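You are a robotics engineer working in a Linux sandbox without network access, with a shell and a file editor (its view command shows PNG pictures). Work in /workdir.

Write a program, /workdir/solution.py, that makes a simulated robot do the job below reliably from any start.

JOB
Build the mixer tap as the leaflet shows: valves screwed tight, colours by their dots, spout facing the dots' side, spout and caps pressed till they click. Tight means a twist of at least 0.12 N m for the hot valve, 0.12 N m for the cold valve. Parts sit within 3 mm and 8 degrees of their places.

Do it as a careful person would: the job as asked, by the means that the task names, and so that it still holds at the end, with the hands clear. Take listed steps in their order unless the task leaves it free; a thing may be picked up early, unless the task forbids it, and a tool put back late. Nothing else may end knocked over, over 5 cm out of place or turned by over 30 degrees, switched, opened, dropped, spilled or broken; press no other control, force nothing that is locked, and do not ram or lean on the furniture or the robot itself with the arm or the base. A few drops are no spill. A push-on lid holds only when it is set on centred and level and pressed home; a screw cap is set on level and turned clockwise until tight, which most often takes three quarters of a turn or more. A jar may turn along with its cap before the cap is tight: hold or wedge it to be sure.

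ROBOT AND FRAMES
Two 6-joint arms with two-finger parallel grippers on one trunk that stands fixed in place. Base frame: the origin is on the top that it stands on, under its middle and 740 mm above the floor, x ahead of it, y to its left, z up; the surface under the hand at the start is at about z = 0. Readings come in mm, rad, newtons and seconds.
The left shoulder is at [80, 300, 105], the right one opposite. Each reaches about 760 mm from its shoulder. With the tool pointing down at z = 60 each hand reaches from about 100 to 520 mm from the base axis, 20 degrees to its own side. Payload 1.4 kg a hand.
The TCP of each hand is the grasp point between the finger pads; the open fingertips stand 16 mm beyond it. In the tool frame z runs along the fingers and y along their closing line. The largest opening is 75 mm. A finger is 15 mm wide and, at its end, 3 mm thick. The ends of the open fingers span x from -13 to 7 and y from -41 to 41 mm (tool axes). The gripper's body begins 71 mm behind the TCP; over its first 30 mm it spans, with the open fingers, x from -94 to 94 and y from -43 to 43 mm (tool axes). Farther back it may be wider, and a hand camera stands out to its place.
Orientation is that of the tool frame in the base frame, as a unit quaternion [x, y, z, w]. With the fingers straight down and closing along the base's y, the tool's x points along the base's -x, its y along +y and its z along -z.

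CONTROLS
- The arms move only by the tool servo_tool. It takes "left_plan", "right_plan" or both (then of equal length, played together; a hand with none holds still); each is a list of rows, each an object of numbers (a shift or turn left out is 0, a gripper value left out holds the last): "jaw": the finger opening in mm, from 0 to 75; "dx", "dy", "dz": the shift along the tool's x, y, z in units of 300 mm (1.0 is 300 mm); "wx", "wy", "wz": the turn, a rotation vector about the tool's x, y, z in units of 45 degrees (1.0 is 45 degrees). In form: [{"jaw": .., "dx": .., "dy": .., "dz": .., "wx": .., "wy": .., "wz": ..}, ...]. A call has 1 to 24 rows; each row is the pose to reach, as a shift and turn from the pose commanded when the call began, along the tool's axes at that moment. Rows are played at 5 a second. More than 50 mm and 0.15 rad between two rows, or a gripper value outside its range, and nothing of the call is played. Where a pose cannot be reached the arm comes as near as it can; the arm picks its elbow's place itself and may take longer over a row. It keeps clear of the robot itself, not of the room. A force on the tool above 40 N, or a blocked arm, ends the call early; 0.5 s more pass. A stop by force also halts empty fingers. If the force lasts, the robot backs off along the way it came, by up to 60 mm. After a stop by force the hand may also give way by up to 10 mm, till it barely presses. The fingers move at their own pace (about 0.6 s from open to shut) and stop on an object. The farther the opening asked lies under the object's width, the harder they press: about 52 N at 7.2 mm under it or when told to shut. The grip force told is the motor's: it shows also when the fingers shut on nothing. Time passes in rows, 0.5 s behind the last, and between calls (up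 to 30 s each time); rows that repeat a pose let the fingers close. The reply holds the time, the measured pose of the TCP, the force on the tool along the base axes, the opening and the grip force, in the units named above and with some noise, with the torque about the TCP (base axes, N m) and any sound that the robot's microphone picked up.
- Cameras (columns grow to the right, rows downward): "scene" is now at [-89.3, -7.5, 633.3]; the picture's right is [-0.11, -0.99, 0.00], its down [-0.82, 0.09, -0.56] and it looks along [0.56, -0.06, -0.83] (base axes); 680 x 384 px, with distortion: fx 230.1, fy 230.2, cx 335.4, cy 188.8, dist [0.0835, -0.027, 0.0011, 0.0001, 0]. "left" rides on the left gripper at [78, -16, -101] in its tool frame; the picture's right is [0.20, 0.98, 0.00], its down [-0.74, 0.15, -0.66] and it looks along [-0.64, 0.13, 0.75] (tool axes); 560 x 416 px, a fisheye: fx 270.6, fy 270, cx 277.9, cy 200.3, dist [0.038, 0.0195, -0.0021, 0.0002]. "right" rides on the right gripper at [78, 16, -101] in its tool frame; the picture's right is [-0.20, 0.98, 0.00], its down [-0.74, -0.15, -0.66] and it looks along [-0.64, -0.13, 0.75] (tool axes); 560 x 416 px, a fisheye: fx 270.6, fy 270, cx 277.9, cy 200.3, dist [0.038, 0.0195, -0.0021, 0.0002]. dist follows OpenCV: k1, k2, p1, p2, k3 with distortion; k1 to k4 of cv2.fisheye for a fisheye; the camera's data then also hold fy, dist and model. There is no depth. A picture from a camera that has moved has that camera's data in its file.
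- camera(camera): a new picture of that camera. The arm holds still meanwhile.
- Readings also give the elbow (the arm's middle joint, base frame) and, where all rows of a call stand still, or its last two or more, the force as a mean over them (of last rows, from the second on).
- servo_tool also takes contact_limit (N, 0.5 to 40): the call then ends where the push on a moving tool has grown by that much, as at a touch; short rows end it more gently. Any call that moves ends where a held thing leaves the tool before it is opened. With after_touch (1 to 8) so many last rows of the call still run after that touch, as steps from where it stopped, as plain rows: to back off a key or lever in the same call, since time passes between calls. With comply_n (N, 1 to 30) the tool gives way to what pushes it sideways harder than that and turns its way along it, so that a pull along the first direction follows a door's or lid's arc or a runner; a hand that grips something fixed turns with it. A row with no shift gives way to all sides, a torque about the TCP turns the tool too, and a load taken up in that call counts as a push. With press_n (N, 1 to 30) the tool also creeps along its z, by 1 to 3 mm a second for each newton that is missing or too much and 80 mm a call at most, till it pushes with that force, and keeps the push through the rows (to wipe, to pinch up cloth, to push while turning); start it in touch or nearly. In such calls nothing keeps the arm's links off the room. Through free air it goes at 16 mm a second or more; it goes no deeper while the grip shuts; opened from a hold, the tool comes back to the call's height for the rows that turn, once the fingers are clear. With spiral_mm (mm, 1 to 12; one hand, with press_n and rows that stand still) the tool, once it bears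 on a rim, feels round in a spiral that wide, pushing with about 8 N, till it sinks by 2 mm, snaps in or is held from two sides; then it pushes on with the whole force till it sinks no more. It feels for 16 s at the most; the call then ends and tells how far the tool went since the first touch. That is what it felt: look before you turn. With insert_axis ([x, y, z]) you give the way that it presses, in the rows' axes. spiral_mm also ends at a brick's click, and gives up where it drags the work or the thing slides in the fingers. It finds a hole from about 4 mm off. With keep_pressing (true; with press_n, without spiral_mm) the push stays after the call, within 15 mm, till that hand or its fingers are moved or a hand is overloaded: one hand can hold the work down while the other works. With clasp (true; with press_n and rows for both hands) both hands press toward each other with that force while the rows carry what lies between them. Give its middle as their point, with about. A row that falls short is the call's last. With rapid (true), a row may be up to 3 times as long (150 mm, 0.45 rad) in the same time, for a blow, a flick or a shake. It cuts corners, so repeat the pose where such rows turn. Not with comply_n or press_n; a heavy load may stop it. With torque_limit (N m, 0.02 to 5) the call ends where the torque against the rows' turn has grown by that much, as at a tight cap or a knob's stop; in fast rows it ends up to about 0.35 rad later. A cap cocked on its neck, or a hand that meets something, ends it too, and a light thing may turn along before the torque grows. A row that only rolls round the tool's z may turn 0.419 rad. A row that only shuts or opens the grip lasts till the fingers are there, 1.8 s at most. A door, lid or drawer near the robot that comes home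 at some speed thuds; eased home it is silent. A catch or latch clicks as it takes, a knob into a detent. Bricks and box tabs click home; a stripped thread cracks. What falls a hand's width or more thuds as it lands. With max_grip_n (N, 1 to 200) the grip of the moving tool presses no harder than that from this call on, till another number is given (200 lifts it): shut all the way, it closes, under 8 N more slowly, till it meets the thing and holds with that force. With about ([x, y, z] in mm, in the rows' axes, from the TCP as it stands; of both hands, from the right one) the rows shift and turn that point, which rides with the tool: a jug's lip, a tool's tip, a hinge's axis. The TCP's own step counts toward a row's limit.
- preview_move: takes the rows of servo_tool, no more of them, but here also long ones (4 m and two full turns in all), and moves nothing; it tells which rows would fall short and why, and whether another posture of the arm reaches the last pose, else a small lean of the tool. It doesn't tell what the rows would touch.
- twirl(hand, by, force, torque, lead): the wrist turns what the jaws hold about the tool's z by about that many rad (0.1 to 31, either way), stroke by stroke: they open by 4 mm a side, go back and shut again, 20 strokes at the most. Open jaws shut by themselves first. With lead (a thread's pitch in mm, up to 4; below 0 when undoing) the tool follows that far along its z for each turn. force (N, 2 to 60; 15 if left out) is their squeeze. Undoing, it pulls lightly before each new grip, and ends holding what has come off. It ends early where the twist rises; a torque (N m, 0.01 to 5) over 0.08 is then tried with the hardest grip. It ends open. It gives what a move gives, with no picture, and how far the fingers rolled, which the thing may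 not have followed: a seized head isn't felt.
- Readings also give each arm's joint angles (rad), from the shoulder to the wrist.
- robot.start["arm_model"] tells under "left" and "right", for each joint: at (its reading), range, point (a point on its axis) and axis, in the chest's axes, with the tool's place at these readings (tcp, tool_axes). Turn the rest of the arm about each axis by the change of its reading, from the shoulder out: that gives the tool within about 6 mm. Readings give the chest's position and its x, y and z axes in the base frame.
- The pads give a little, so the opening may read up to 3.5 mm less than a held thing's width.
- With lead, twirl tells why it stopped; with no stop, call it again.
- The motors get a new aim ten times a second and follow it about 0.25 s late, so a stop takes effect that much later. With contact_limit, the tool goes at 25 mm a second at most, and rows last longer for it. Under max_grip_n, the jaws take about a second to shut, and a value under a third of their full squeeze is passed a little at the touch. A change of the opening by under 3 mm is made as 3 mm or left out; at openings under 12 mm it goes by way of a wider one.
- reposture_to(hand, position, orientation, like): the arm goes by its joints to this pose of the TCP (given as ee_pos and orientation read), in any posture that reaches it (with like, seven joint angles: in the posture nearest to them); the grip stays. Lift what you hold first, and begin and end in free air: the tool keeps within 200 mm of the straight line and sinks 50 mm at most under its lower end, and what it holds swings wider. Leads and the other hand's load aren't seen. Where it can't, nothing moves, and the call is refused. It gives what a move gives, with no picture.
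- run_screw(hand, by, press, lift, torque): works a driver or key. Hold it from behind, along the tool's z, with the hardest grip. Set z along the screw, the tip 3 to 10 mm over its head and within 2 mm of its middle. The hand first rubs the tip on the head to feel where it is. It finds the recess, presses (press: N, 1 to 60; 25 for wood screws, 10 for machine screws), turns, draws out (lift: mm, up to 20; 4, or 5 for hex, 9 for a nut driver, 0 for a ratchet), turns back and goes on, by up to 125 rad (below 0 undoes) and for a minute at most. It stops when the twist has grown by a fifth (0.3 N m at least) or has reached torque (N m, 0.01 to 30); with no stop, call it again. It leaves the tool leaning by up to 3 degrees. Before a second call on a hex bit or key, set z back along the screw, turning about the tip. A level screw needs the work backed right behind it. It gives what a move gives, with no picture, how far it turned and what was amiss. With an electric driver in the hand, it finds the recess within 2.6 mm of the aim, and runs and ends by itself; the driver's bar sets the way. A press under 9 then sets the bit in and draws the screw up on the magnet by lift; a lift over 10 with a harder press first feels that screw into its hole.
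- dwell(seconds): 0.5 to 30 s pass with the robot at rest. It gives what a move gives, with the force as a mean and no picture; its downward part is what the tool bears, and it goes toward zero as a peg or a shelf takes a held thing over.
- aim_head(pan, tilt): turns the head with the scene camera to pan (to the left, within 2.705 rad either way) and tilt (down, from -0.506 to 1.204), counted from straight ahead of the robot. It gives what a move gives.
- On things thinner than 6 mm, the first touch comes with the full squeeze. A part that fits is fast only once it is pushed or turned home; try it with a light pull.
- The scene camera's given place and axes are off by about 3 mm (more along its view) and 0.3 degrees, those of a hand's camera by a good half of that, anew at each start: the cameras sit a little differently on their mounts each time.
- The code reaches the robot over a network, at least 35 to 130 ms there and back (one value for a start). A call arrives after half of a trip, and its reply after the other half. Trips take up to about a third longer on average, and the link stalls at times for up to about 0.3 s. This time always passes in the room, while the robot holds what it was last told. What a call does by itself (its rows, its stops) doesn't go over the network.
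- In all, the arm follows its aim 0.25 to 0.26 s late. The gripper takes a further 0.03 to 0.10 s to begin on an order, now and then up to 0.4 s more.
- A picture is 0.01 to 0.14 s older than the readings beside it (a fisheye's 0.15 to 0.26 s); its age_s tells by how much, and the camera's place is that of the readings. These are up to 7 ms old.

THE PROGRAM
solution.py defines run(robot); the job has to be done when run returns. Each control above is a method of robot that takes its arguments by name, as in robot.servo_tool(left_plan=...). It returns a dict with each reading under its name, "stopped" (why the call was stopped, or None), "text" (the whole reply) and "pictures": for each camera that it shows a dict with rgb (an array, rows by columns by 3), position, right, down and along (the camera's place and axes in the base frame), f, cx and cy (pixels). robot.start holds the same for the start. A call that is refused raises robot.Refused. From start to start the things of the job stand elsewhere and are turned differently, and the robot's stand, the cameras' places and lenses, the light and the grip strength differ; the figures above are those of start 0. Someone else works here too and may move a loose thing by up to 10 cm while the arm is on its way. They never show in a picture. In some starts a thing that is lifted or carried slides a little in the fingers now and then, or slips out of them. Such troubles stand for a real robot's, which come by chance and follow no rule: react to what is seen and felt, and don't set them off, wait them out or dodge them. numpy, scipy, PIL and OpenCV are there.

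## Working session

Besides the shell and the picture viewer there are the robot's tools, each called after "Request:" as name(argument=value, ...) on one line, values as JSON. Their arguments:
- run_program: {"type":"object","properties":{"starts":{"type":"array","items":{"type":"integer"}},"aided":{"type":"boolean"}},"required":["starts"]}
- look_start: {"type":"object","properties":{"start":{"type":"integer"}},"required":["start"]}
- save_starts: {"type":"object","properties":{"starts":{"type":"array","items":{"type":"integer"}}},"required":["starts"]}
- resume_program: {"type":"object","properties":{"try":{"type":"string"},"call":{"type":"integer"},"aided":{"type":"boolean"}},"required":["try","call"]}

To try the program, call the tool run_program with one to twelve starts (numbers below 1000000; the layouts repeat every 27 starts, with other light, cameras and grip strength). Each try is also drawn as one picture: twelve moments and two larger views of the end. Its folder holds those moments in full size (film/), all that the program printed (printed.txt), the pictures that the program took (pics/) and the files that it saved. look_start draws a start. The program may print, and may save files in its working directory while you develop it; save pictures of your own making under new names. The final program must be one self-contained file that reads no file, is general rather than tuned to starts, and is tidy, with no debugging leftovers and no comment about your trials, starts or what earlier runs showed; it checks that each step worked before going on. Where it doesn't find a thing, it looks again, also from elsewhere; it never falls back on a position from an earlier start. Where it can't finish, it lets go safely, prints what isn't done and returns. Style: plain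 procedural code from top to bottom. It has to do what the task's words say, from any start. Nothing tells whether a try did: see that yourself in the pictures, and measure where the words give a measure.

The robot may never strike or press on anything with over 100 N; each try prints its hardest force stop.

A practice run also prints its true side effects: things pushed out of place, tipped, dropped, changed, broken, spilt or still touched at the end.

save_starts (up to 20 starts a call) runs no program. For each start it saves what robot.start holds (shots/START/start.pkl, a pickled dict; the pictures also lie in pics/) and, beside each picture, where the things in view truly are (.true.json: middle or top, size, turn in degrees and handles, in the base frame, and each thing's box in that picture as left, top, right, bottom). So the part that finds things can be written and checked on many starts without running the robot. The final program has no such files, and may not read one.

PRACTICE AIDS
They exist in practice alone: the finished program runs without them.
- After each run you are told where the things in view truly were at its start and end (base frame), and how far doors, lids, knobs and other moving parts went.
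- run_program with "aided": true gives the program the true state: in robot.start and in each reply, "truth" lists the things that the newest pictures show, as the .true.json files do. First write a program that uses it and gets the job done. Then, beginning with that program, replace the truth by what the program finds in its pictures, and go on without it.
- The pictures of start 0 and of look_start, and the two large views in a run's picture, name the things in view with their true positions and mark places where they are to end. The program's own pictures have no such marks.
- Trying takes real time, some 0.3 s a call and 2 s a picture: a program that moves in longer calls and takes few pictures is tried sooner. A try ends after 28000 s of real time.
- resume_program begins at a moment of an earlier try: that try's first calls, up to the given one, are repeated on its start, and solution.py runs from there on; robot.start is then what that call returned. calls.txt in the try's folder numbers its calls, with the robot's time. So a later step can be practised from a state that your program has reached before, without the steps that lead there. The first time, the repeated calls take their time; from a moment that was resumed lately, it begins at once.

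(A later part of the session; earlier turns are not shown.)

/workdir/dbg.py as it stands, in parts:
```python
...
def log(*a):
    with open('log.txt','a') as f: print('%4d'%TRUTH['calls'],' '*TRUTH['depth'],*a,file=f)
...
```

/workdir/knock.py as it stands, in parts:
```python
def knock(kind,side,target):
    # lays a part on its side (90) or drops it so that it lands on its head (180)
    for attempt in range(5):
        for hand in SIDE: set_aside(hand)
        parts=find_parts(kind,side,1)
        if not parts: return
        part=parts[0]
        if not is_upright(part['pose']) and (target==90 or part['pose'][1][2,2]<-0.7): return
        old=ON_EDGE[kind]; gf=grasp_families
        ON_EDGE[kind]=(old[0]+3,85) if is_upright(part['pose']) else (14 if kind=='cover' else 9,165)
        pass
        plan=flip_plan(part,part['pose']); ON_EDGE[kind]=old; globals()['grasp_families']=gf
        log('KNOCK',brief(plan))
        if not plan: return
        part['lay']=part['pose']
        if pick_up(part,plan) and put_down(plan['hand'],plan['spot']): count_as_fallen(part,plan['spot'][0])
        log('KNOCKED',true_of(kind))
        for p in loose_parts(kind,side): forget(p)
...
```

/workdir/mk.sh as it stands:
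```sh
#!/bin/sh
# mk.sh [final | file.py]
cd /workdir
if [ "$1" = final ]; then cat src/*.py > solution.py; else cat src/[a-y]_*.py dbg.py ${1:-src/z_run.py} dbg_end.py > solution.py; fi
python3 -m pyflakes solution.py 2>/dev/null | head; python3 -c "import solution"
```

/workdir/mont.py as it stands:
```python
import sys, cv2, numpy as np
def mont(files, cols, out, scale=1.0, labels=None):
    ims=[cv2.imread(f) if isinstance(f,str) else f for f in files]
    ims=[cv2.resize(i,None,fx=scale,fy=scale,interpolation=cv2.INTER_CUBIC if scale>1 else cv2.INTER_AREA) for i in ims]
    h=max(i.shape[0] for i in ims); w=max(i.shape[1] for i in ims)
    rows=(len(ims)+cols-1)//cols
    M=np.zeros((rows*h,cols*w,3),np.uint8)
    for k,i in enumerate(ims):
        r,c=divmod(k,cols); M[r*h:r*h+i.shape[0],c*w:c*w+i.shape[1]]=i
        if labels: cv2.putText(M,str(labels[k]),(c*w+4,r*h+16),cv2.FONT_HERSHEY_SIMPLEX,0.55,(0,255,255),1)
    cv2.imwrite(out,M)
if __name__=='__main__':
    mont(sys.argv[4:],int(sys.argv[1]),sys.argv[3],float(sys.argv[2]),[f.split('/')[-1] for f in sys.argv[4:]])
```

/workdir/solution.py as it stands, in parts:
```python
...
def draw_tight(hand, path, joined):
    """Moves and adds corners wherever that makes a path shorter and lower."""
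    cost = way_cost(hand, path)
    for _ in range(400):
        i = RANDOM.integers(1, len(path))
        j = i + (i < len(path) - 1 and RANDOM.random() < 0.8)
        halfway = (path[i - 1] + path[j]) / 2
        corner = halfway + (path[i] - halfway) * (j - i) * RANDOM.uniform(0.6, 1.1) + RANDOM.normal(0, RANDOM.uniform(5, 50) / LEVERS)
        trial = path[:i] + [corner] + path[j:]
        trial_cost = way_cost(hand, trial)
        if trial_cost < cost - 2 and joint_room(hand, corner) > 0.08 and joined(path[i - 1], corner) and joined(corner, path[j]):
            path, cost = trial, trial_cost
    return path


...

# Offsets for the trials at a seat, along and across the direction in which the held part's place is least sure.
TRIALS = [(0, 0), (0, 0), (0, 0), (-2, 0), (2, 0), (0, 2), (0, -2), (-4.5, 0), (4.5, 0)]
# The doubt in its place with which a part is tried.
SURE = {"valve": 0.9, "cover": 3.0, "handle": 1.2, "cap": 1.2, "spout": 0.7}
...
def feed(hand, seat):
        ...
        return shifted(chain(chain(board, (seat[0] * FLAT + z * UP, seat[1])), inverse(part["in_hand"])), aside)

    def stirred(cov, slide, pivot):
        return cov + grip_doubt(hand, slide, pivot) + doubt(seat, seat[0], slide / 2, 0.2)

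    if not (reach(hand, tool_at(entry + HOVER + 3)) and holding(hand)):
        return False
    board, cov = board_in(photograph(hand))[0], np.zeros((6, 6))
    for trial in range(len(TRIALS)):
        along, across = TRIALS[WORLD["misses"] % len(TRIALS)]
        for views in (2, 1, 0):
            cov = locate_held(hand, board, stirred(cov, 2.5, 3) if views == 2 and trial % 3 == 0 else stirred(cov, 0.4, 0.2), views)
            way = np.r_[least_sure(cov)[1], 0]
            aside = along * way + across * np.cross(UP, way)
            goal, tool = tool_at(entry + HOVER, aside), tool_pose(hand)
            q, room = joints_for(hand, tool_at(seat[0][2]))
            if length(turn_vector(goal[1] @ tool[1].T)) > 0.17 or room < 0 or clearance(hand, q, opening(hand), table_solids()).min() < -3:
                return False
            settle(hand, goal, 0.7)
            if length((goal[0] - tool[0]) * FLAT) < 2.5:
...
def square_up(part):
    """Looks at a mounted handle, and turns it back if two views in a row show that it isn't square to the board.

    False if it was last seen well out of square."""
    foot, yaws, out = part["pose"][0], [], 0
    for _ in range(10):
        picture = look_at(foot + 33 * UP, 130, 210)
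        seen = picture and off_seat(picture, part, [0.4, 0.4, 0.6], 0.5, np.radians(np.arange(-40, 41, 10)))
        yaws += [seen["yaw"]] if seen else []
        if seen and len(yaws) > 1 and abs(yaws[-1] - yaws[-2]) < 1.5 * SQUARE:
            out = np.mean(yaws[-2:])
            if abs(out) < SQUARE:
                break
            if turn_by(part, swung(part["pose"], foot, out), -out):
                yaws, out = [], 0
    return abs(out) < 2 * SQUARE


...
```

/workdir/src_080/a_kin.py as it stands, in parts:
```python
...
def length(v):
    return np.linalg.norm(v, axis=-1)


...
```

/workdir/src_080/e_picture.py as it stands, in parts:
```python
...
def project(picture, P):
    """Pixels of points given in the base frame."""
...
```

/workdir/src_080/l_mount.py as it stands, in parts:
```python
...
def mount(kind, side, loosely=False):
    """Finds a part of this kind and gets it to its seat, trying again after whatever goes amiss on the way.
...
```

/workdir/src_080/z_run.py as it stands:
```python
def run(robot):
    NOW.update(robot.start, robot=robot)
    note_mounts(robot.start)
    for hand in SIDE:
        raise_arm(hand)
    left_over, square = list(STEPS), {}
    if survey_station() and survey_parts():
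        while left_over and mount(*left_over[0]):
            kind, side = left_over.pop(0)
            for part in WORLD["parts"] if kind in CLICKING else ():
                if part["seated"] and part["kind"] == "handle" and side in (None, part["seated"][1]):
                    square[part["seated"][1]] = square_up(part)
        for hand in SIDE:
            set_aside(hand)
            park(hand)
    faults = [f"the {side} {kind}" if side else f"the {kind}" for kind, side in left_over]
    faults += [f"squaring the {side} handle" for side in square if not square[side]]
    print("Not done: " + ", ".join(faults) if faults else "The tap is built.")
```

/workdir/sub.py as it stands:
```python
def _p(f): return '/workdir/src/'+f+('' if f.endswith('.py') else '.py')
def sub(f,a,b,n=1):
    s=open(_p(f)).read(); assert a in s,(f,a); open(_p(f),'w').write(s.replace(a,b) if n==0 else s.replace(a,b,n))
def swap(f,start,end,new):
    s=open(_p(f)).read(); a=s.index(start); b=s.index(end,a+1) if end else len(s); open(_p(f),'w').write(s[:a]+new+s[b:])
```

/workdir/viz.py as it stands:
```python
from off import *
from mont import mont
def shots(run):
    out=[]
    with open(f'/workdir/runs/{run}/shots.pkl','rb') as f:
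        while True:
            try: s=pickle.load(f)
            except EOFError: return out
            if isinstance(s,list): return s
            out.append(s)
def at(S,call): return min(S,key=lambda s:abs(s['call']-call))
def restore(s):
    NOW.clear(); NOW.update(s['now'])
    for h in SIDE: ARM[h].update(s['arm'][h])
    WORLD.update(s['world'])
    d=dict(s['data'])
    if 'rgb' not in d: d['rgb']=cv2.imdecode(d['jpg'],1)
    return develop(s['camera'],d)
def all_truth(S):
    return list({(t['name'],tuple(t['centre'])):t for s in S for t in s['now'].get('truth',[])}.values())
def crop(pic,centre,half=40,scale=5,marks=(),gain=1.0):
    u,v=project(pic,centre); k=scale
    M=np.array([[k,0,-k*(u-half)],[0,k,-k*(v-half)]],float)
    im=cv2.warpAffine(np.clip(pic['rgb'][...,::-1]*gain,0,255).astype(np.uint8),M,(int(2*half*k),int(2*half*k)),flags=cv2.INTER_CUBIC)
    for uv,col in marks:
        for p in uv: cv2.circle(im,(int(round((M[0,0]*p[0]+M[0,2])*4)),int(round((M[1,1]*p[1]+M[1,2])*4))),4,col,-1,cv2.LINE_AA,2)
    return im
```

```bash
cd /workdir; cat > ed.py <<'E'
from sub import *
sub('z_run','''def run(robot):''','''def carry_out(kind, side):
    """Does one step of the leaflet, and begins it anew if a fit or a plan breaks down in its arithmetic."""
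    for _ in range(3):
        try:
            return mount(kind, side)
        except (ValueError, IndexError, TypeError) as error:
            print(f"Beginning the {kind} anew after: {error}")
    return False


def run(robot):''')
sub('z_run','while left_over and mount(*left_over[0]):','while left_over and carry_out(*left_over[0]):')
E
python3 ed.py; tail -5 src/l_mount.py | cat -A | cut -c1-60; ./mk.sh
```

```text
        else:$
            put_in_place(hand, side, loosely)$
    return False$
$
$
```

Request:
run_program(starts=[185,186,187,188,189,190,191,192,193,194,195,196], aided=true)

```text
start 185: the program ran to its end; ended at 1296 s after 680 calls; force stops 0; side effects: none; picture: runs/081_start185/film.png
truly, at the start (base frame, mm): valve cover middle [139.0, 516.0, 13.0], turned 179.0 degrees; cross handle middle [-33.0, 482.0, 9.0], turned -53.0 degrees; valve cover middle [150.0, -43.0, 13.0], turned 99.0 degrees; cross handle middle [358.0, -25.0, 9.0], turned -117.0 degrees; hot valve middle [364.0, 358.0, 11.0], turned -154.0 degrees; index cap middle [273.0, 12.0, 6.0], turned -137.0 degrees; cold valve middle [399.0, 534.0, 11.0], turned -139.0 degrees; index cap middle [214.0, 589.0, 6.0], turned -88.0 degrees; spout middle [357.0, 110.0, 88.0], turned -90.0 degrees; tap leaflet middle [582.0, 222.0, 133.0], turned -89.0 degrees
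truly, at the end (base frame, mm): valve cover middle [250.0, 235.0, 75.0], turned 57.0 degrees; cross handle middle [250.0, 385.0, 97.0], turned -91.0 degrees; valve cover middle [250.0, 385.0, 75.0], turned -31.0 degrees; cross handle middle [250.0, 235.0, 98.0], turned -87.0 degrees; index cap middle [250.0, 385.0, 113.0], turned -17.0 degrees; index cap middle [250.0, 235.0, 113.0], turned 167.0 degrees; spout middle [207.0, 310.0, 123.0], turned -90.0 degrees
The tap is built.

start 186: the program ran to its end; ended at 1429 s after 714 calls; force stops 1, the hardest at 45 N; side effects: none; picture: runs/081_start186/film.png
truly, at the start (base frame, mm): valve cover middle [192.0, 381.0, 13.0], turned 164.0 degrees; cross handle middle [255.0, 542.0, 9.0], turned 3.0 degrees; valve cover middle [126.0, -73.0, 13.0], turned -8.0 degrees; cross handle middle [331.0, 141.0, 9.0], turned 31.0 degrees; hot valve middle [423.0, 371.0, 11.0], turned 29.0 degrees; index cap middle [-66.0, 85.0, 6.0], turned -144.0 degrees; cold valve middle [354.0, 463.0, 11.0], turned 0.0 degrees; index cap middle [444.0, 448.0, 6.0], turned -147.0 degrees; spout middle [189.0, 37.0, 88.0], turned -135.0 degrees; tap leaflet middle [446.0, 2.0, 133.0], turned -139.0 degrees
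truly, at the end (base frame, mm): valve cover middle [202.0, 201.0, 75.0], turned 86.0 degrees; cross handle middle [308.0, 308.0, 97.0], turned 43.0 degrees; valve cover middle [307.0, 308.0, 75.0], turned 38.0 degrees; cross handle middle [201.0, 202.0, 97.0], turned -46.0 degrees; index cap middle [308.0, 308.0, 113.0], turned -97.0 degrees; index cap middle [202.0, 202.0, 113.0], turned -117.0 degrees; spout middle [224.0, 285.0, 123.0], turned -135.0 degrees
The tap is built.

start 187: the program ran to its end; ended at 1471 s after 752 calls; force stops 0; side effects: none; picture: runs/081_start187/film.png
truly, at the start (base frame, mm): valve cover middle [500.0, 117.0, 13.0], turned -80.0 degrees; cross handle middle [191.0, 219.0, 9.0], turned -7.0 degrees; valve cover middle [158.0, -64.0, 13.0], turned -77.0 degrees; cross handle middle [405.0, 22.0, 9.0], turned 159.0 degrees; hot valve middle [567.0, 97.0, 11.0], turned 43.0 degrees; index cap middle [145.0, -162.0, 6.0], turned -146.0 degrees; cold valve middle [638.0, 188.0, 11.0], turned -130.0 degrees; index cap middle [551.0, 341.0, 6.0], turned -47.0 degrees; spout middle [260.0, -104.0, 88.0], turned -135.0 degrees; tap leaflet middle [587.0, -131.0, 133.0], turned -136.0 degrees
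truly, at the end (base frame, mm): valve cover middle [272.0, 60.0, 75.0], turned -139.0 degrees; cross handle middle [378.0, 166.0, 97.0], turned 43.0 degrees; valve cover middle [379.0, 166.0, 75.0], turned 43.0 degrees; cross handle middle [272.0, 60.0, 97.0], turned 134.0 degrees; index cap middle [272.0, 60.0, 113.0], turned -107.0 degrees; spout middle [295.0, 144.0, 123.0], turned -135.0 degrees
The tap is built.

start 188: the program ran to its end; ended at 1498 s after 772 calls; force stops 0; side effects: none; picture: runs/081_start188/film.png
truly, at the start (base frame, mm): valve cover middle [517.0, 583.0, 13.0], turned 24.0 degrees; cross handle middle [402.0, 92.0, 9.0], turned -82.0 degrees; valve cover middle [330.0, 49.0, 13.0], turned 24.0 degrees; cross handle middle [280.0, -14.0, 9.0], turned 140.0 degrees; hot valve middle [496.0, 173.0, 11.0], turned -5.0 degrees; index cap middle [51.0, -80.0, 6.0], turned -153.0 degrees; cold valve middle [650.0, 177.0, 11.0], turned -119.0 degrees; index cap middle [487.0, 513.0, 6.0], turned 34.0 degrees; spout middle [224.0, -69.0, 88.0], turned -135.0 degrees; tap leaflet middle [520.0, -88.0, 133.0], turned -138.0 degrees
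truly, at the end (base frame, mm): valve cover middle [237.0, 96.0, 75.0], turned -80.0 degrees; cross handle middle [343.0, 202.0, 97.0], turned -134.0 degrees; valve cover middle [343.0, 202.0, 75.0], turned 99.0 degrees; cross handle middle [237.0, 95.0, 97.0], turned -134.0 degrees; index cap middle [343.0, 202.0, 113.0], turned -124.0 degrees; index cap middle [237.0, 95.0, 113.0], turned 47.0 degrees; spout middle [260.0, 179.0, 123.0], turned -136.0 degrees
The tap is built.

start 189: the program ran to its end; ended at 1457 s after 746 calls; force stops 0; side effects: none; picture: runs/081_start189/film.png
truly, at the start (base frame, mm): valve cover middle [269.0, 278.0, 13.0], turned -43.0 degrees; cross handle middle [773.0, 263.0, 9.0], turned 146.0 degrees; valve cover middle [363.0, 332.0, 13.0], turned 164.0 degrees; cross handle middle [153.0, 114.0, 9.0], turned 32.0 degrees; hot valve middle [514.0, 249.0, 11.0], turned -153.0 degrees; index cap middle [148.0, -147.0, 6.0], turned 49.0 degrees; cold valve middle [562.0, 321.0, 11.0], turned -90.0 degrees; index cap middle [496.0, 410.0, 6.0], turned -43.0 degrees; spout middle [295.0, -69.0, 88.0], turned -135.0 degrees; tap leaflet middle [565.0, 35.0, 133.0], turned -139.0 degrees
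truly, at the end (base frame, mm): valve cover middle [414.0, 202.0, 75.0], turned -120.0 degrees; cross handle middle [308.0, 96.0, 97.0], turned 134.0 degrees; valve cover middle [308.0, 95.0, 75.0], turned 57.0 degrees; cross handle middle [414.0, 202.0, 97.0], turned 138.0 degrees; index cap middle [308.0, 95.0, 113.0], turned -147.0 degrees; spout middle [330.0, 179.0, 123.0], turned -135.0 degrees
The tap is built.

start 190: the program ran to its end; ended at 1610 s after 752 calls; force stops 0; side effects: none; picture: runs/081_start190/film.png
truly, at the start (base frame, mm): valve cover middle [399.0, 325.0, 13.0], turned -24.0 degrees; cross handle middle [599.0, 221.0, 9.0], turned -46.0 degrees; valve cover middle [303.0, -82.0, 13.0], turned -9.0 degrees; cross handle middle [175.0, 197.0, 9.0], turned -112.0 degrees; hot valve middle [396.0, 221.0, 11.0], turned -8.0 degrees; index cap middle [-62.0, -72.0, 6.0], turned 146.0 degrees; cold valve middle [477.0, 367.0, 11.0], turned -41.0 degrees; index cap middle [525.0, 437.0, 6.0], turned -129.0 degrees; spout middle [189.0, -104.0, 88.0], turned -135.0 degrees; tap leaflet middle [565.0, -37.0, 133.0], turned -131.0 degrees
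truly, at the end (base frame, mm): valve cover middle [201.0, 60.0, 75.0], turned -114.0 degrees; cross handle middle [308.0, 166.0, 97.0], turned -43.0 degrees; valve cover middle [308.0, 166.0, 75.0], turned -12.0 degrees; cross handle middle [202.0, 60.0, 97.0], turned -44.0 degrees; index cap middle [308.0, 166.0, 113.0], turned 159.0 degrees; index cap middle [202.0, 60.0, 113.0], turned 127.0 degrees; spout middle [225.0, 144.0, 123.0], turned -136.0 degrees
The tap is built.

start 191: the program ran to its end; ended at 1477 s after 812 calls; force stops 0; side effects: none; picture: runs/081_start191/film.png
truly, at the start (base frame, mm): valve cover middle [204.0, 343.0, 13.0], turned -14.0 degrees; cross handle middle [621.0, 505.0, 9.0], turned -169.0 degrees; valve cover middle [393.0, 363.0, 13.0], turned 147.0 degrees; cross handle middle [152.0, -65.0, 9.0], turned -36.0 degrees; hot valve middle [491.0, 320.0, 11.0], turned -56.0 degrees; index cap middle [153.0, 24.0, 6.0], turned 124.0 degrees; cold valve middle [648.0, 328.0, 11.0], turned 115.0 degrees; index cap middle [429.0, 450.0, 6.0], turned -3.0 degrees; spout middle [260.0, -33.0, 88.0], turned -135.0 degrees; tap leaflet middle [604.0, 28.0, 133.0], turned -137.0 degrees
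truly, at the end (base frame, mm): valve cover middle [272.0, 131.0, 75.0], turned -29.0 degrees; cross handle middle [272.0, 130.0, 98.0], turned 137.0 degrees; valve cover middle [378.0, 237.0, 75.0], turned 73.0 degrees; cross handle middle [379.0, 237.0, 97.0], turned 45.0 degrees; index cap middle [272.0, 131.0, 113.0], turned 41.0 degrees; spout middle [295.0, 214.0, 123.0], turned -135.0 degrees
The tap is built.

start 192: the program ran to its end; ended at 1652 s after 780 calls; force stops 0; side effects: none; picture: runs/081_start192/film.png
truly, at the start (base frame, mm): valve cover middle [266.0, 515.0, 13.0], turned -18.0 degrees; cross handle middle [192.0, 396.0, 9.0], turned -83.0 degrees; valve cover middle [82.0, 38.0, 13.0], turned 178.0 degrees; cross handle middle [324.0, 97.0, 9.0], turned -170.0 degrees; hot valve middle [326.0, 392.0, 11.0], turned -126.0 degrees; index cap middle [14.0, -175.0, 6.0], turned 123.0 degrees; cold valve middle [563.0, 352.0, 11.0], turned -64.0 degrees; index cap middle [588.0, 456.0, 6.0], turned 50.0 degrees; spout middle [189.0, -33.0, 88.0], turned -135.0 degrees; tap leaflet middle [530.0, 37.0, 133.0], turned -145.0 degrees
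truly, at the end (base frame, mm): valve cover middle [308.0, 237.0, 75.0], turned -106.0 degrees; cross handle middle [202.0, 130.0, 97.0], turned 132.0 degrees; valve cover middle [202.0, 131.0, 75.0], turned -153.0 degrees; cross handle middle [308.0, 237.0, 97.0], turned 134.0 degrees; index cap middle [308.0, 237.0, 113.0], turned 133.0 degrees; index cap middle [202.0, 131.0, 113.0], turned 50.0 degrees; spout middle [224.0, 214.0, 123.0], turned -135.0 degrees
The tap is built.

start 193: the program ran to its end; ended at 1619 s after 784 calls; force stops 0; side effects: none; picture: runs/081_start193/film.png
truly, at the start (base frame, mm): valve cover middle [361.0, 182.0, 13.0], turned 154.0 degrees; cross handle middle [356.0, -150.0, 9.0], turned -159.0 degrees; valve cover middle [275.0, 101.0, 13.0], turned -24.0 degrees; cross handle middle [246.0, -141.0, 9.0], turned 80.0 degrees; hot valve middle [456.0, -136.0, 11.0], turned 100.0 degrees; index cap middle [57.0, 65.0, 6.0], turned 126.0 degrees; cold valve middle [613.0, -135.0, 11.0], turned 7.0 degrees; index cap middle [530.0, 2.0, 6.0], turned 30.0 degrees; spout middle [160.0, -107.0, 88.0], turned 180.0 degrees; tap leaflet middle [420.0, -340.0, 133.0], turned -174.0 degrees
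truly, at the end (base frame, mm): valve cover middle [285.0, 0.0, 75.0], turned -135.0 degrees; cross handle middle [435.0, 0.0, 98.0], turned 179.0 degrees; valve cover middle [435.0, 0.0, 75.0], turned -68.0 degrees; cross handle middle [285.0, 0.0, 97.0], turned 87.0 degrees; index cap middle [435.0, 0.0, 113.0], turned -131.0 degrees; index cap middle [285.0, 0.0, 113.0], turned 46.0 degrees; spout middle [360.0, 43.0, 123.0], turned -179.0 degrees
The tap is built.

start 194: the program ran to its end; ended at 1573 s after 794 calls; force stops 0; side effects: none; picture: runs/081_start194/film.png
truly, at the start (base frame, mm): valve cover middle [341.0, 299.0, 13.0], turned 10.0 degrees; cross handle middle [475.0, 79.0, 9.0], turned 20.0 degrees; valve cover middle [224.0, 160.0, 13.0], turned 119.0 degrees; cross handle middle [133.0, 69.0, 9.0], turned 62.0 degrees; hot valve middle [596.0, 191.0, 11.0], turned -158.0 degrees; index cap middle [115.0, -181.0, 6.0], turned -25.0 degrees; cold valve middle [683.0, 266.0, 11.0], turned 22.0 degrees; index cap middle [707.0, 403.0, 6.0], turned 100.0 degrees; spout middle [295.0, -69.0, 88.0], turned -135.0 degrees; tap leaflet middle [605.0, -81.0, 133.0], turned -127.0 degrees
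truly, at the end (base frame, mm): valve cover middle [413.0, 202.0, 75.0], turned -79.0 degrees; cross handle middle [413.0, 202.0, 97.0], turned -44.0 degrees; valve cover middle [308.0, 96.0, 75.0], turned 131.0 degrees; cross handle middle [307.0, 95.0, 97.0], turned -38.0 degrees; index cap middle [308.0, 95.0, 113.0], turned 101.0 degrees; spout middle [330.0, 179.0, 123.0], turned -135.0 degrees
The tap is built.

start 195: the program ran to its end; ended at 1409 s after 732 calls; force stops 0; side effects: none; picture: runs/081_start195/film.png
truly, at the start (base frame, mm): valve cover middle [462.0, 328.0, 13.0], turned 50.0 degrees; cross handle middle [324.0, 293.0, 9.0], turned -82.0 degrees; valve cover middle [177.0, -111.0, 13.0], turned -169.0 degrees; cross handle middle [226.0, 253.0, 9.0], turned 128.0 degrees; hot valve middle [550.0, 157.0, 11.0], turned -77.0 degrees; index cap middle [182.0, 71.0, 6.0], turned 111.0 degrees; cold valve middle [726.0, 131.0, 11.0], turned -134.0 degrees; index cap middle [447.0, 420.0, 6.0], turned -136.0 degrees; spout middle [295.0, -69.0, 88.0], turned -135.0 degrees; tap leaflet middle [567.0, -113.0, 133.0], turned -135.0 degrees
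truly, at the end (base frame, mm): valve cover middle [308.0, 95.0, 75.0], turned -101.0 degrees; cross handle middle [414.0, 201.0, 97.0], turned -43.0 degrees; valve cover middle [414.0, 202.0, 75.0], turned -166.0 degrees; cross handle middle [307.0, 95.0, 97.0], turned 46.0 degrees; index cap middle [414.0, 202.0, 113.0], turned -113.0 degrees; index cap middle [308.0, 95.0, 113.0], turned -153.0 degrees; spout middle [331.0, 179.0, 123.0], turned -135.0 degrees
The tap is built.

start 196: the program ran to its end; ended at 1366 s after 694 calls; force stops 0; side effects: none; picture: runs/081_start196/film.png
truly, at the start (base frame, mm): valve cover middle [546.0, 352.0, 13.0], turned 39.0 degrees; cross handle middle [340.0, 347.0, 9.0], turned 10.0 degrees; valve cover middle [164.0, 55.0, 13.0], turned -168.0 degrees; cross handle middle [163.0, -133.0, 9.0], turned -10.0 degrees; hot valve middle [492.0, 102.0, 11.0], turned -169.0 degrees; index cap middle [15.0, -106.0, 6.0], turned 7.0 degrees; cold valve middle [478.0, 380.0, 11.0], turned -156.0 degrees; index cap middle [465.0, 462.0, 6.0], turned -87.0 degrees; spout middle [260.0, -104.0, 88.0], turned -135.0 degrees; tap leaflet middle [591.0, -66.0, 133.0], turned -135.0 degrees
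truly, at the end (base frame, mm): valve cover middle [378.0, 166.0, 75.0], turned 39.0 degrees; cross handle middle [378.0, 166.0, 97.0], turned -135.0 degrees; valve cover middle [272.0, 60.0, 75.0], turned -125.0 degrees; cross handle middle [272.0, 60.0, 97.0], turned 43.0 degrees; index cap middle [378.0, 166.0, 113.0], turned 96.0 degrees; index cap middle [272.0, 60.0, 113.0], turned -147.0 degrees; spout middle [295.0, 143.0, 123.0], turned -135.0 degrees
The tap is built.
```

```bash
cd /workdir; cat > caps.py <<'E'
from viz import *
for r in sorted(glob.glob('runs/%s_*'%sys.argv[1])):
    S=shots(r[5:]); T={}
    for s in S[-6:]:
        for t in s['now'].get('truth',[]):
            if t['name'] in('index cap','hot valve','cold valve'): T[(t['name'],round(t['centre'][0]/30),round(t['centre'][1]/30))]=(t['centre'][2],t['tilt'])
    print(r[5:],[(k[0][:5],)+v for k,v in T.items()])
E
python3 caps.py 081; python3 summ.py 081 | sed -e 's/ z-\?[0-9.]*\/-\?0\b//g'
```

```text
081_start185 [('hot v', 77.0, 0), ('index', 113.0, 0), ('cold ', 77.0, 0), ('index', 113.0, 0)]
081_start186 [('hot v', 77.0, 0), ('index', 113.0, 0), ('cold ', 77.0, 0), ('index', 113.0, 0)]
081_start187 [('hot v', 77.0, 0), ('index', 113.0, 0), ('cold ', 77.0, 0), ('index', 113.0, 0)]
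081_start188 [('hot v', 77.0, 0), ('index', 113.0, 0), ('cold ', 77.0, 0), ('index', 113.0, 0)]
081_start189 [('hot v', 77.0, 0), ('index', 113.0, 0), ('cold ', 77.0, 0), ('index', 113.0, 0)]
081_start190 [('hot v', 77.0, 0), ('index', 113.0, 0), ('cold ', 77.0, 0), ('index', 113.0, 0)]
081_start191 [('hot v', 77.0, 0), ('index', 113.0, 0), ('cold ', 77.0, 0), ('index', 113.0, 0)]
081_start192 [('hot v', 77.0, 0), ('index', 113.0, 0), ('cold ', 77.0, 0), ('index', 113.0, 0)]
081_start193 [('hot v', 77.0, 0), ('index', 113.0, 0), ('cold ', 77.0, 0), ('index', 113.0, 0)]
081_start194 [('hot v', 77.0, 0), ('index', 113.0, 0), ('cold ', 77.0, 0), ('index', 113.0, 0)]
081_start195 [('hot v', 77.0, 0), ('index', 113.0, 0), ('cold ', 77.0, 0), ('index', 113.0, 0)]
081_start196 [('hot v', 77.0, 0), ('index', 113.0, 0), ('cold ', 77.0, 0), ('index', 113.0, 0)]
081_start185 o6 calls 680 cpu 142 | 80:va-ho L~ o L w c? z0.23 | 192:va-co L z0.33 | 273:co-ho L z-1.0 | 321:co-co L z-0.9 | 366:ha-ho L w miss@410 | 439:ha-co L w | 484:ca-ho L w snap F12 z-1.3 | 533:sq-ha o z0.12/2 o z-0.0/-5 o | 540:ca-co L w snap F0 z-1.4 | 575:sq-ha o z0.22/-3 o z-0.2/-2 | 580:sp-No R w w nw nw nw nw true0 t1 snap F16 | 648:sq-ha o z-0.3/-6 o z-0.2/-5 take_again@655 o z0.28/3 o z0.27/3 | 673:sq-ha o o z0.20/-1
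081_start186 o14 calls 714 cpu 201 | 94:va-ho L~ o L w w z-0.9 | 212:va-co L~ o L coax!267 STOP@269(the force on the tool ) z0.13 | 318:co-ho L z-1.3 | 370:co-co L z-0.7 | 417:ha-ho L w miss@458 z-0.3/-2 | 488:ha-co L refit!490 pick_up!490 o L refit!494 w z-1.1/1 | 536:ca-ho L w snap F22 z-0.9 | 591:sq-ha o z0.15/-1 o z-0.1/-1 | 596:ca-co L w snap F0 z-0.9 | 636:sq-ha o z-0.0/-4 o z-0.2/1 | 640:sp-No R w w true0 t0 z5.48/-2 z-0.3/-2 snap F12 | 700:sq-ha o z0.27/-1 o z0.10/-1 | 707:sq-ha o z0.20/-1 o z0.11/-1
081_start187 o8 calls 752 cpu 231 | 82:va-ho L~ o L w z0.34 | 194:va-co L pick_up!196 L STOP@207(the held thing left th) pick_up!208 o L held@222 pick_up!225 o L~ pick_up!238 o L~ pick_up!243 L~ h? h? o L w z0.06 | 347:co-ho L z-0.0 | 395:co-co L z-0.6 | 442:ha-ho L refit!444 pick_up!444 L w | 487:ha-co L w | 531:ca-ho L w c? snap F22 z-0.2 | 584:sq-ha o z-0.2/-1 o z-0.1/-2 | 589:ca-co L w snap F22 z-0.8 | 635:sq-ha o o z0.30/-2 | 639:sp-No R w w true0 t0 snap F20 z-1.3/-1 | 716:sq-ha o z0.21/-3 o z-0.0/-2 | 723:sq-ha o z0.11/6 o z0.22/7 take_again@728 o z-0.0/-2 o z0.11/-6
081_start188 o13 calls 772 cpu 207 | 99:va-ho L~ h? o L w z0.71 | 217:va-co L~ o R z0.19 | 327:co-ho L z-0.7 | 376:co-co L z-1.2 | 431:ha-ho L w | 475:ha-co L w miss@512 feed!516 z-0.3/3 | 545:ca-ho L w c? snap F16 z-0.4 | 593:sq-ha o z-0.0/4 o z0.02/4 | 599:ca-co L w snap F0 z-0.8 | 640:sq-ha o z-0.0/1 o z0.17/2 | 646:sp-No R w w true0 t0 z-0.1/-1 z-0.3/-1 snap F23 z-2.4/-1 | 723:sq-ha o z0.10/4 o z-0.0/4 take_again@730 o z-0.1/1 o z0.03/1 | 746:sq-ha o z0.07/-14 o z0.15/-9 take_again@752 o z0.11/1 o z0.22/1
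081_start189 o4 calls 746 cpu 202 | 69:va-ho L~ h? h? o L z-0.2 | 171:va-co L~ pick_up!182 o L held@193 pick_up!196 o L~ o L z0.10 | 310:co-ho L z-0.6 | 358:co-co L z-0.3 | 407:ha-ho L z-1.1/5 | 444:ha-co L drag@444 p4 p4 p4 p4 p4 p4 o L pick_up!481 o L drag@483 p4 p4 p4 p4 p4 p4 o L refit!510 pick_up!510 o L refit!515 w z0.42/-7 | 560:ca-ho L refit!562 pick_up!562 o L w snap F8 z-1.1 | 615:sq-ha o z-0.1/3 o z-0.2/3 | 619:ca-co L w snap F0 z0.10 | 660:sq-ha o z-0.1/2 o z0.36/-1 | 664:sp-No R refit!669 w w true0 t1 z-0.2/1 snap F19 | 732:sq-ha o z0.03/3 o z-0.0/3 | 739:sq-ha o z-0.1/-4 o z-0.2/1
081_start190 o22 calls 752 cpu 215 | 137:va-ho L~ o L w z0.17 | 245:va-co L~ o L w z0.54 | 351:co-ho L z-0.4 | 396:co-co L z-1.3 | 440:ha-ho L w z-0.3/-2 | 488:ha-co L w z-0.6/-3 | 535:ca-ho R w snap F23 z-0.8 | 603:sq-ha o z-0.0/2 o z-0.1/2 | 611:ca-co L w snap F19 z-1.0 | 665:sq-ha o o z-0.0/-2 | 670:sp-No R w w true0 t0 snap F15 z-1.7/-1 | 738:sq-ha o z0.17/2 o | 745:sq-ha o z-0.0/1 o z0.12/2
081_start191 o2 calls 812 cpu 196 | 64:va-ho L~ o L w z0.10 | 175:va-co L~ o L coax!239 z-0.0 | 288:co-ho L z-0.7 | 335:co-co L z-1.1 | 386:ha-ho L w z-0.4/-4 | 431:ha-co L w miss@463 feed!467 miss@488 feed!493 o L w miss@551 z-0.5/1 | 579:ca-ho L w c? snap F9 z-1.1 | 623:sq-ha o o | 627:ca-co L w snap F11 z-1.1 | 675:sq-ha o z-0.1/-7 o z-0.0/-5 take_again@680 o z-0.0/3 o z0.16/3 | 698:sp-No R w w true0 t1 z-0.0/1 snap F17 | 764:sq-ha o o | 772:sq-ha o z-0.0/4 o z-0.1/6 take_again@777 o z-0.0/-6 o z0.11/-4 take_again@793 o z0.13/2 o
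081_start192 o27 calls 780 cpu 216 | 149:va-ho L h? z0.09 | 221:va-co L~ o L w w z0.63 | 335:co-ho L z-0.1 | 383:co-co L z-1.1 | 428:ha-ho L w z-0.2/-1 | 472:ha-co L STOP@482(the held thing left th) pick_up!483 o6 is_upturned!496 L miss@532 z-0.8/1 | 558:ca-ho L drag@558 p4 p4 p4 p4 p4 o L w snap F0 z-0.2 | 618:sq-ha o o z-0.2/-1 | 624:ca-co L w c? w c? snap F10 z-0.9 | 668:sq-ha o z-0.0/3 o z-0.0/3 | 672:sp-No R w w z1.34/-1 true0 t0 z0.17/-1 snap F17 | 742:sq-ha o z0.06/-1 o z0.21/-1 | 749:sq-ha o z-0.0/6 o z0.10/6 take_again@754 o z-0.0/-1 o z-0.2/-6
081_start193 o6 calls 784 cpu 199 | 81:va-ho R~ o L w z0.20 | 221:va-co R~ pick_up!224 R drag@224 p4 p4 p4 p4 p4 p4 p4 o R~ o L STOP@284(the held thing left th) feed!284 o L w coax!324 z-0.0 | 372:co-ho R z-0.7 | 418:co-co L z-1.1 | 470:ha-ho R w z-0.6/-1 | 518:ha-co L w c? z-0.6/-3 | 569:ca-ho L w snap F16 z-2.2 | 626:sq-ha o z0.00/18 o z0.04/19 take_again@633 o z0.39/-1 o | 652:ca-co R w snap F17 z-0.9 | 707:sq-ha o z0.05/-4 o z-0.1/-1 | 713:sp-No R w w z1.91/-1 true0 t0 z-0.4/-1 z-0.4/-1 snap F22 z-1.4/-2 | 771:sq-ha o z-0.1/-1 o z-0.0/2 | 776:sq-ha o z0.05/-3 o z0.04/-2
081_start194 o20 calls 794 cpu 206 | 127:va-ho L~ o L w z0.14 | 238:va-co L~ o L coax!294 z0.03 | 342:co-ho L z-1.4 | 388:co-co L z-0.5 | 435:ha-ho L refit!437 pick_up!437 L pick_up!439 L w z-0.5/-2 | 484:ha-co R w z0.01/2 | 534:ca-ho L held@549 w c? snap F13 z-1.2 | 593:sq-ha o z-0.0/3 o z-0.0/2 | 598:ca-co L w snap F19 z-1.8 | 656:sq-ha o z-0.0/6 o z-0.4/7 take_again@662 o z-0.0/-6 o z-0.2/-3 take_again@681 o z0.06/2 o z-0.2/5 | 699:sp-No R w w true0 t0 z-0.0/-1 snap F22 z-1.4/-1 | 776:sq-ha o z-0.1/1 o z0.04/2 | 783:sq-ha o z-0.1/3 o z0.05/10 o z0.12/3 o z-0.2/3
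081_start195 o5 calls 732 cpu 180 | 78:va-ho L~ o L w z0.48 | 182:va-co L drag@182 p4 p4 p4 p4 p4 p4 o L~ h? h? o L z0.26 | 304:co-ho L held@317 z-0.7 | 362:co-co L z-0.6 | 412:ha-ho L refit!414 pick_up!414 L w z0.05/-1 | 458:ha-co o L w | 512:ca-ho L w c? snap F21 z-1.3 | 563:sq-ha o z0.19/3 o z-0.0/2 | 567:ca-co L w snap F23 z-0.8 | 620:sq-ha o z-0.2/-1 o z-0.0/-3 | 625:sp-No R w w true0 t1 z0.17/-1 snap F20 z-1.9/-1 | 700:sq-ha o z-0.1/-15 o z0.08/-11 take_again@707 o z0.11/3 o z-0.0/1 | 724:sq-ha o z0.26/1 o z0.10/3
081_start196 o19 calls 694 cpu 161 | 131:va-ho L h? z-0.0 | 209:va-co L z0.23 | 288:co-ho L z-0.8 | 336:co-co L z-0.4 | 380:ha-ho L w | 429:ha-co L z-0.6/1 | 475:ca-ho L w w snap F14 z-1.2 | 533:sq-ha o z-0.0/4 o z0.04/4 take_again@538 o z0.18/1 o | 557:ca-co L w c? snap F23 z-0.5 | 606:sq-ha o z0.23/-2 o z0.11/-2 | 610:sp-No R w w true0 t1 snap F16 | 680:sq-ha o z0.10/1 o | 687:sq-ha o z-0.1/2 o z0.10/-2
```

```bash
cd /workdir; cat > q47.py <<'E'
from viz import *
import re,os
dev=[];err=[]
for r in sorted(glob.glob('runs/07[68]_*')+glob.glob('runs/08[01]_*')):
    S=shots(r[5:]); by=[t['yaw'] for s in S[:12] for t in s['now'].get('truth',[]) if t['name']=='spout'][0]
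    T={}
    L={int(m[1]):float(m[2]) for m in re.finditer(r'^ *(\d+) +off_seat pic  handle .*-> \[\S+, (\S+), \S+\]',open(r+'/log.txt').read(),re.M)}
    for s in S:
        H=[t for t in s['now'].get('truth',[]) if t['name']=='cross handle' and t['centre'][2]>90 and t['centre'][2]<100]
        for t in H: T[min(T,key=lambda k:length(np.array(k)-t['centre'][:2])) if T and min(length(np.array(k)-t['centre'][:2]) for k in T)<30 else tuple(t['centre'][:2])]=(t['yaw']-by+45)%90-45
        if s['call'] in L and 'square_up' in s['tag'] and H:
            pic=restore(s); t=min(H,key=lambda t:length(project(pic,np.array(t['centre'],float))-[pic['cx'],pic['cy']-90]))
            err.append((r[5:],s['call'],np.degrees(L[s['call']]),(t['yaw']-by+45)%90-45,t['tilt'],pic['eye']-t['centre']))
    dev+=[(abs(v),r[5:]) for v in T.values()]
print(np.bincount([int(d[0]) for d in dev]),sorted(dev)[-6:])
e=np.array([x[2]-x[3] for x in err]); print(len(e),e.mean(),e.std(),np.percentile(np.abs(e),[50,90,97]))
for x in err:
    if x[0].endswith('194'): print(x)
pickle.dump(err,open('ev47.pkl','wb'))
E
python3 q47.py
```

```text
[12 30 30 15  5  1  0  1] [(4.0, '076_start153'), (4.0, '078_start164'), (4.0, '078_start166'), (4.0, '080_start181'), (5.0, '080_start176'), (7.0, '081_start194')]
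460 0.2594063655688979 1.516250790536173 [0.63 2.85 3.67]
('081_start194', 596, np.float64(2.9220847551671985), 1.0, 1, array([-39.99,   8.76, 175.94]))
('081_start194', 598, np.float64(1.604281826366305), 1.0, 1, array([-19.32,   3.54, 163.89]))
('081_start194', 659, np.float64(6.073352628386726), 4.0, 1, array([-20.65,   9.61, 182.16]))
('081_start194', 662, np.float64(7.104676659622208), 4.0, 1, array([-51.25, -20.34, 169.89]))
('081_start194', 678, np.float64(-6.073352628386726), -2.0, 1, array([ -8.35,  -0.87, 201.57]))
('081_start194', 681, np.float64(-2.6929016371148693), -2.0, 1, array([ -4.14, -18.75, 165.19]))
('081_start194', 696, np.float64(1.8334649444186344), 2.0, 1, array([ 40.6 ,  55.28, 153.37]))
('081_start194', 699, np.float64(5.271211715203574), 2.0, 1, array([-41.18,  19.62, 147.24]))
('081_start194', 781, np.float64(1.4323944878270582), 1.0, 1, array([  2.14,  18.34, 200.94]))
('081_start194', 783, np.float64(1.6615776058793874), 1.0, 1, array([-22.63,  37.66, 169.19]))
('081_start194', 786, np.float64(3.2658594322456924), 7.0, 1, array([  7.84,  39.04, 168.96]))
('081_start194', 788, np.float64(9.568395178684748), 7.0, 1, array([ 19.99, -13.23, 167.62]))
('081_start194', 790, np.float64(3.323155211758775), 7.0, 1, array([ 11.98,   8.81, 172.07]))
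('081_start194', 792, np.float64(2.8647889756541165), 7.0, 1, array([ 32.61,  37.84, 152.44]))
```

```bash
cd /workdir; cat > ed.py <<'E'
from sub import *
sub('l_mount','out = np.mean(yaws[-2:])','out = np.mean(yaws[-4:])')
sub('l_mount','# Offsets for the trials at a seat,','# Offsets for one attempt at a seat after another,')
sub('l_mount','TRIALS','OFFSETS',0)
sub('l_mount','for trial in range','for attempt in range')
sub('l_mount','and trial % 3','and attempt % 3')
sub('l_mount','# The doubt in its place with which a part is tried.','# The most doubt in its place with which a part is fed in without a further view.')
sub('b_space','trial_cost','new_cost',0)
sub('b_space','trial','new_path',0)
E
python3 ed.py; ./mk.sh final; grep -n -i "trial\|start [0-9]\|debug\|TODO\|truth\|open(\|pickle\|earlier\|layout" solution.py; awk 'length>140' solution.py | wc -l; wc solution.py; python3 - <<'E'
import ast,re
src=open('/workdir/solution.py').read(); t=ast.parse(src)
names=[n.name for n in t.body if isinstance(n,ast.FunctionDef)]+[x.id for n in t.body if isinstance(n,ast.Assign) for tt in n.targets for x in ast.walk(tt) if isinstance(x,ast.Name)]
print([n for n in names if len(re.findall(r'\b'+n+r'\b',src))<2], [n for n in set(names) if names.count(n)>1])
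E
tail -32 solution.py; cp -r src src_082
```

```text
0
  2687  18198 134939 solution.py
[] ['PATTERNS']
            put_in_place(hand, side, loosely)
    return False


def carry_out(kind, side):
    """Does one step of the leaflet, and begins it anew if a fit or a plan breaks down in its arithmetic."""
    for _ in range(3):
        try:
            return mount(kind, side)
        except (ValueError, IndexError, TypeError) as error:
            print(f"Beginning the {kind} anew after: {error}")
    return False


def run(robot):
    NOW.update(robot.start, robot=robot)
    note_mounts(robot.start)
    for hand in SIDE:
        raise_arm(hand)
    left_over, square = list(STEPS), {}
    if survey_station() and survey_parts():
        while left_over and carry_out(*left_over[0]):
            kind, side = left_over.pop(0)
            for part in WORLD["parts"] if kind in CLICKING else ():
                if part["seated"] and part["kind"] == "handle" and side in (None, part["seated"][1]):
                    square[part["seated"][1]] = square_up(part)
        for hand in SIDE:
            set_aside(hand)
            park(hand)
    faults = [f"the {side} {kind}" if side else f"the {kind}" for kind, side in left_over]
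    faults += [f"squaring the {side} handle" for side in square if not square[side]]
    print("Not done: " + ", ".join(faults) if faults else "The tap is built.")
```

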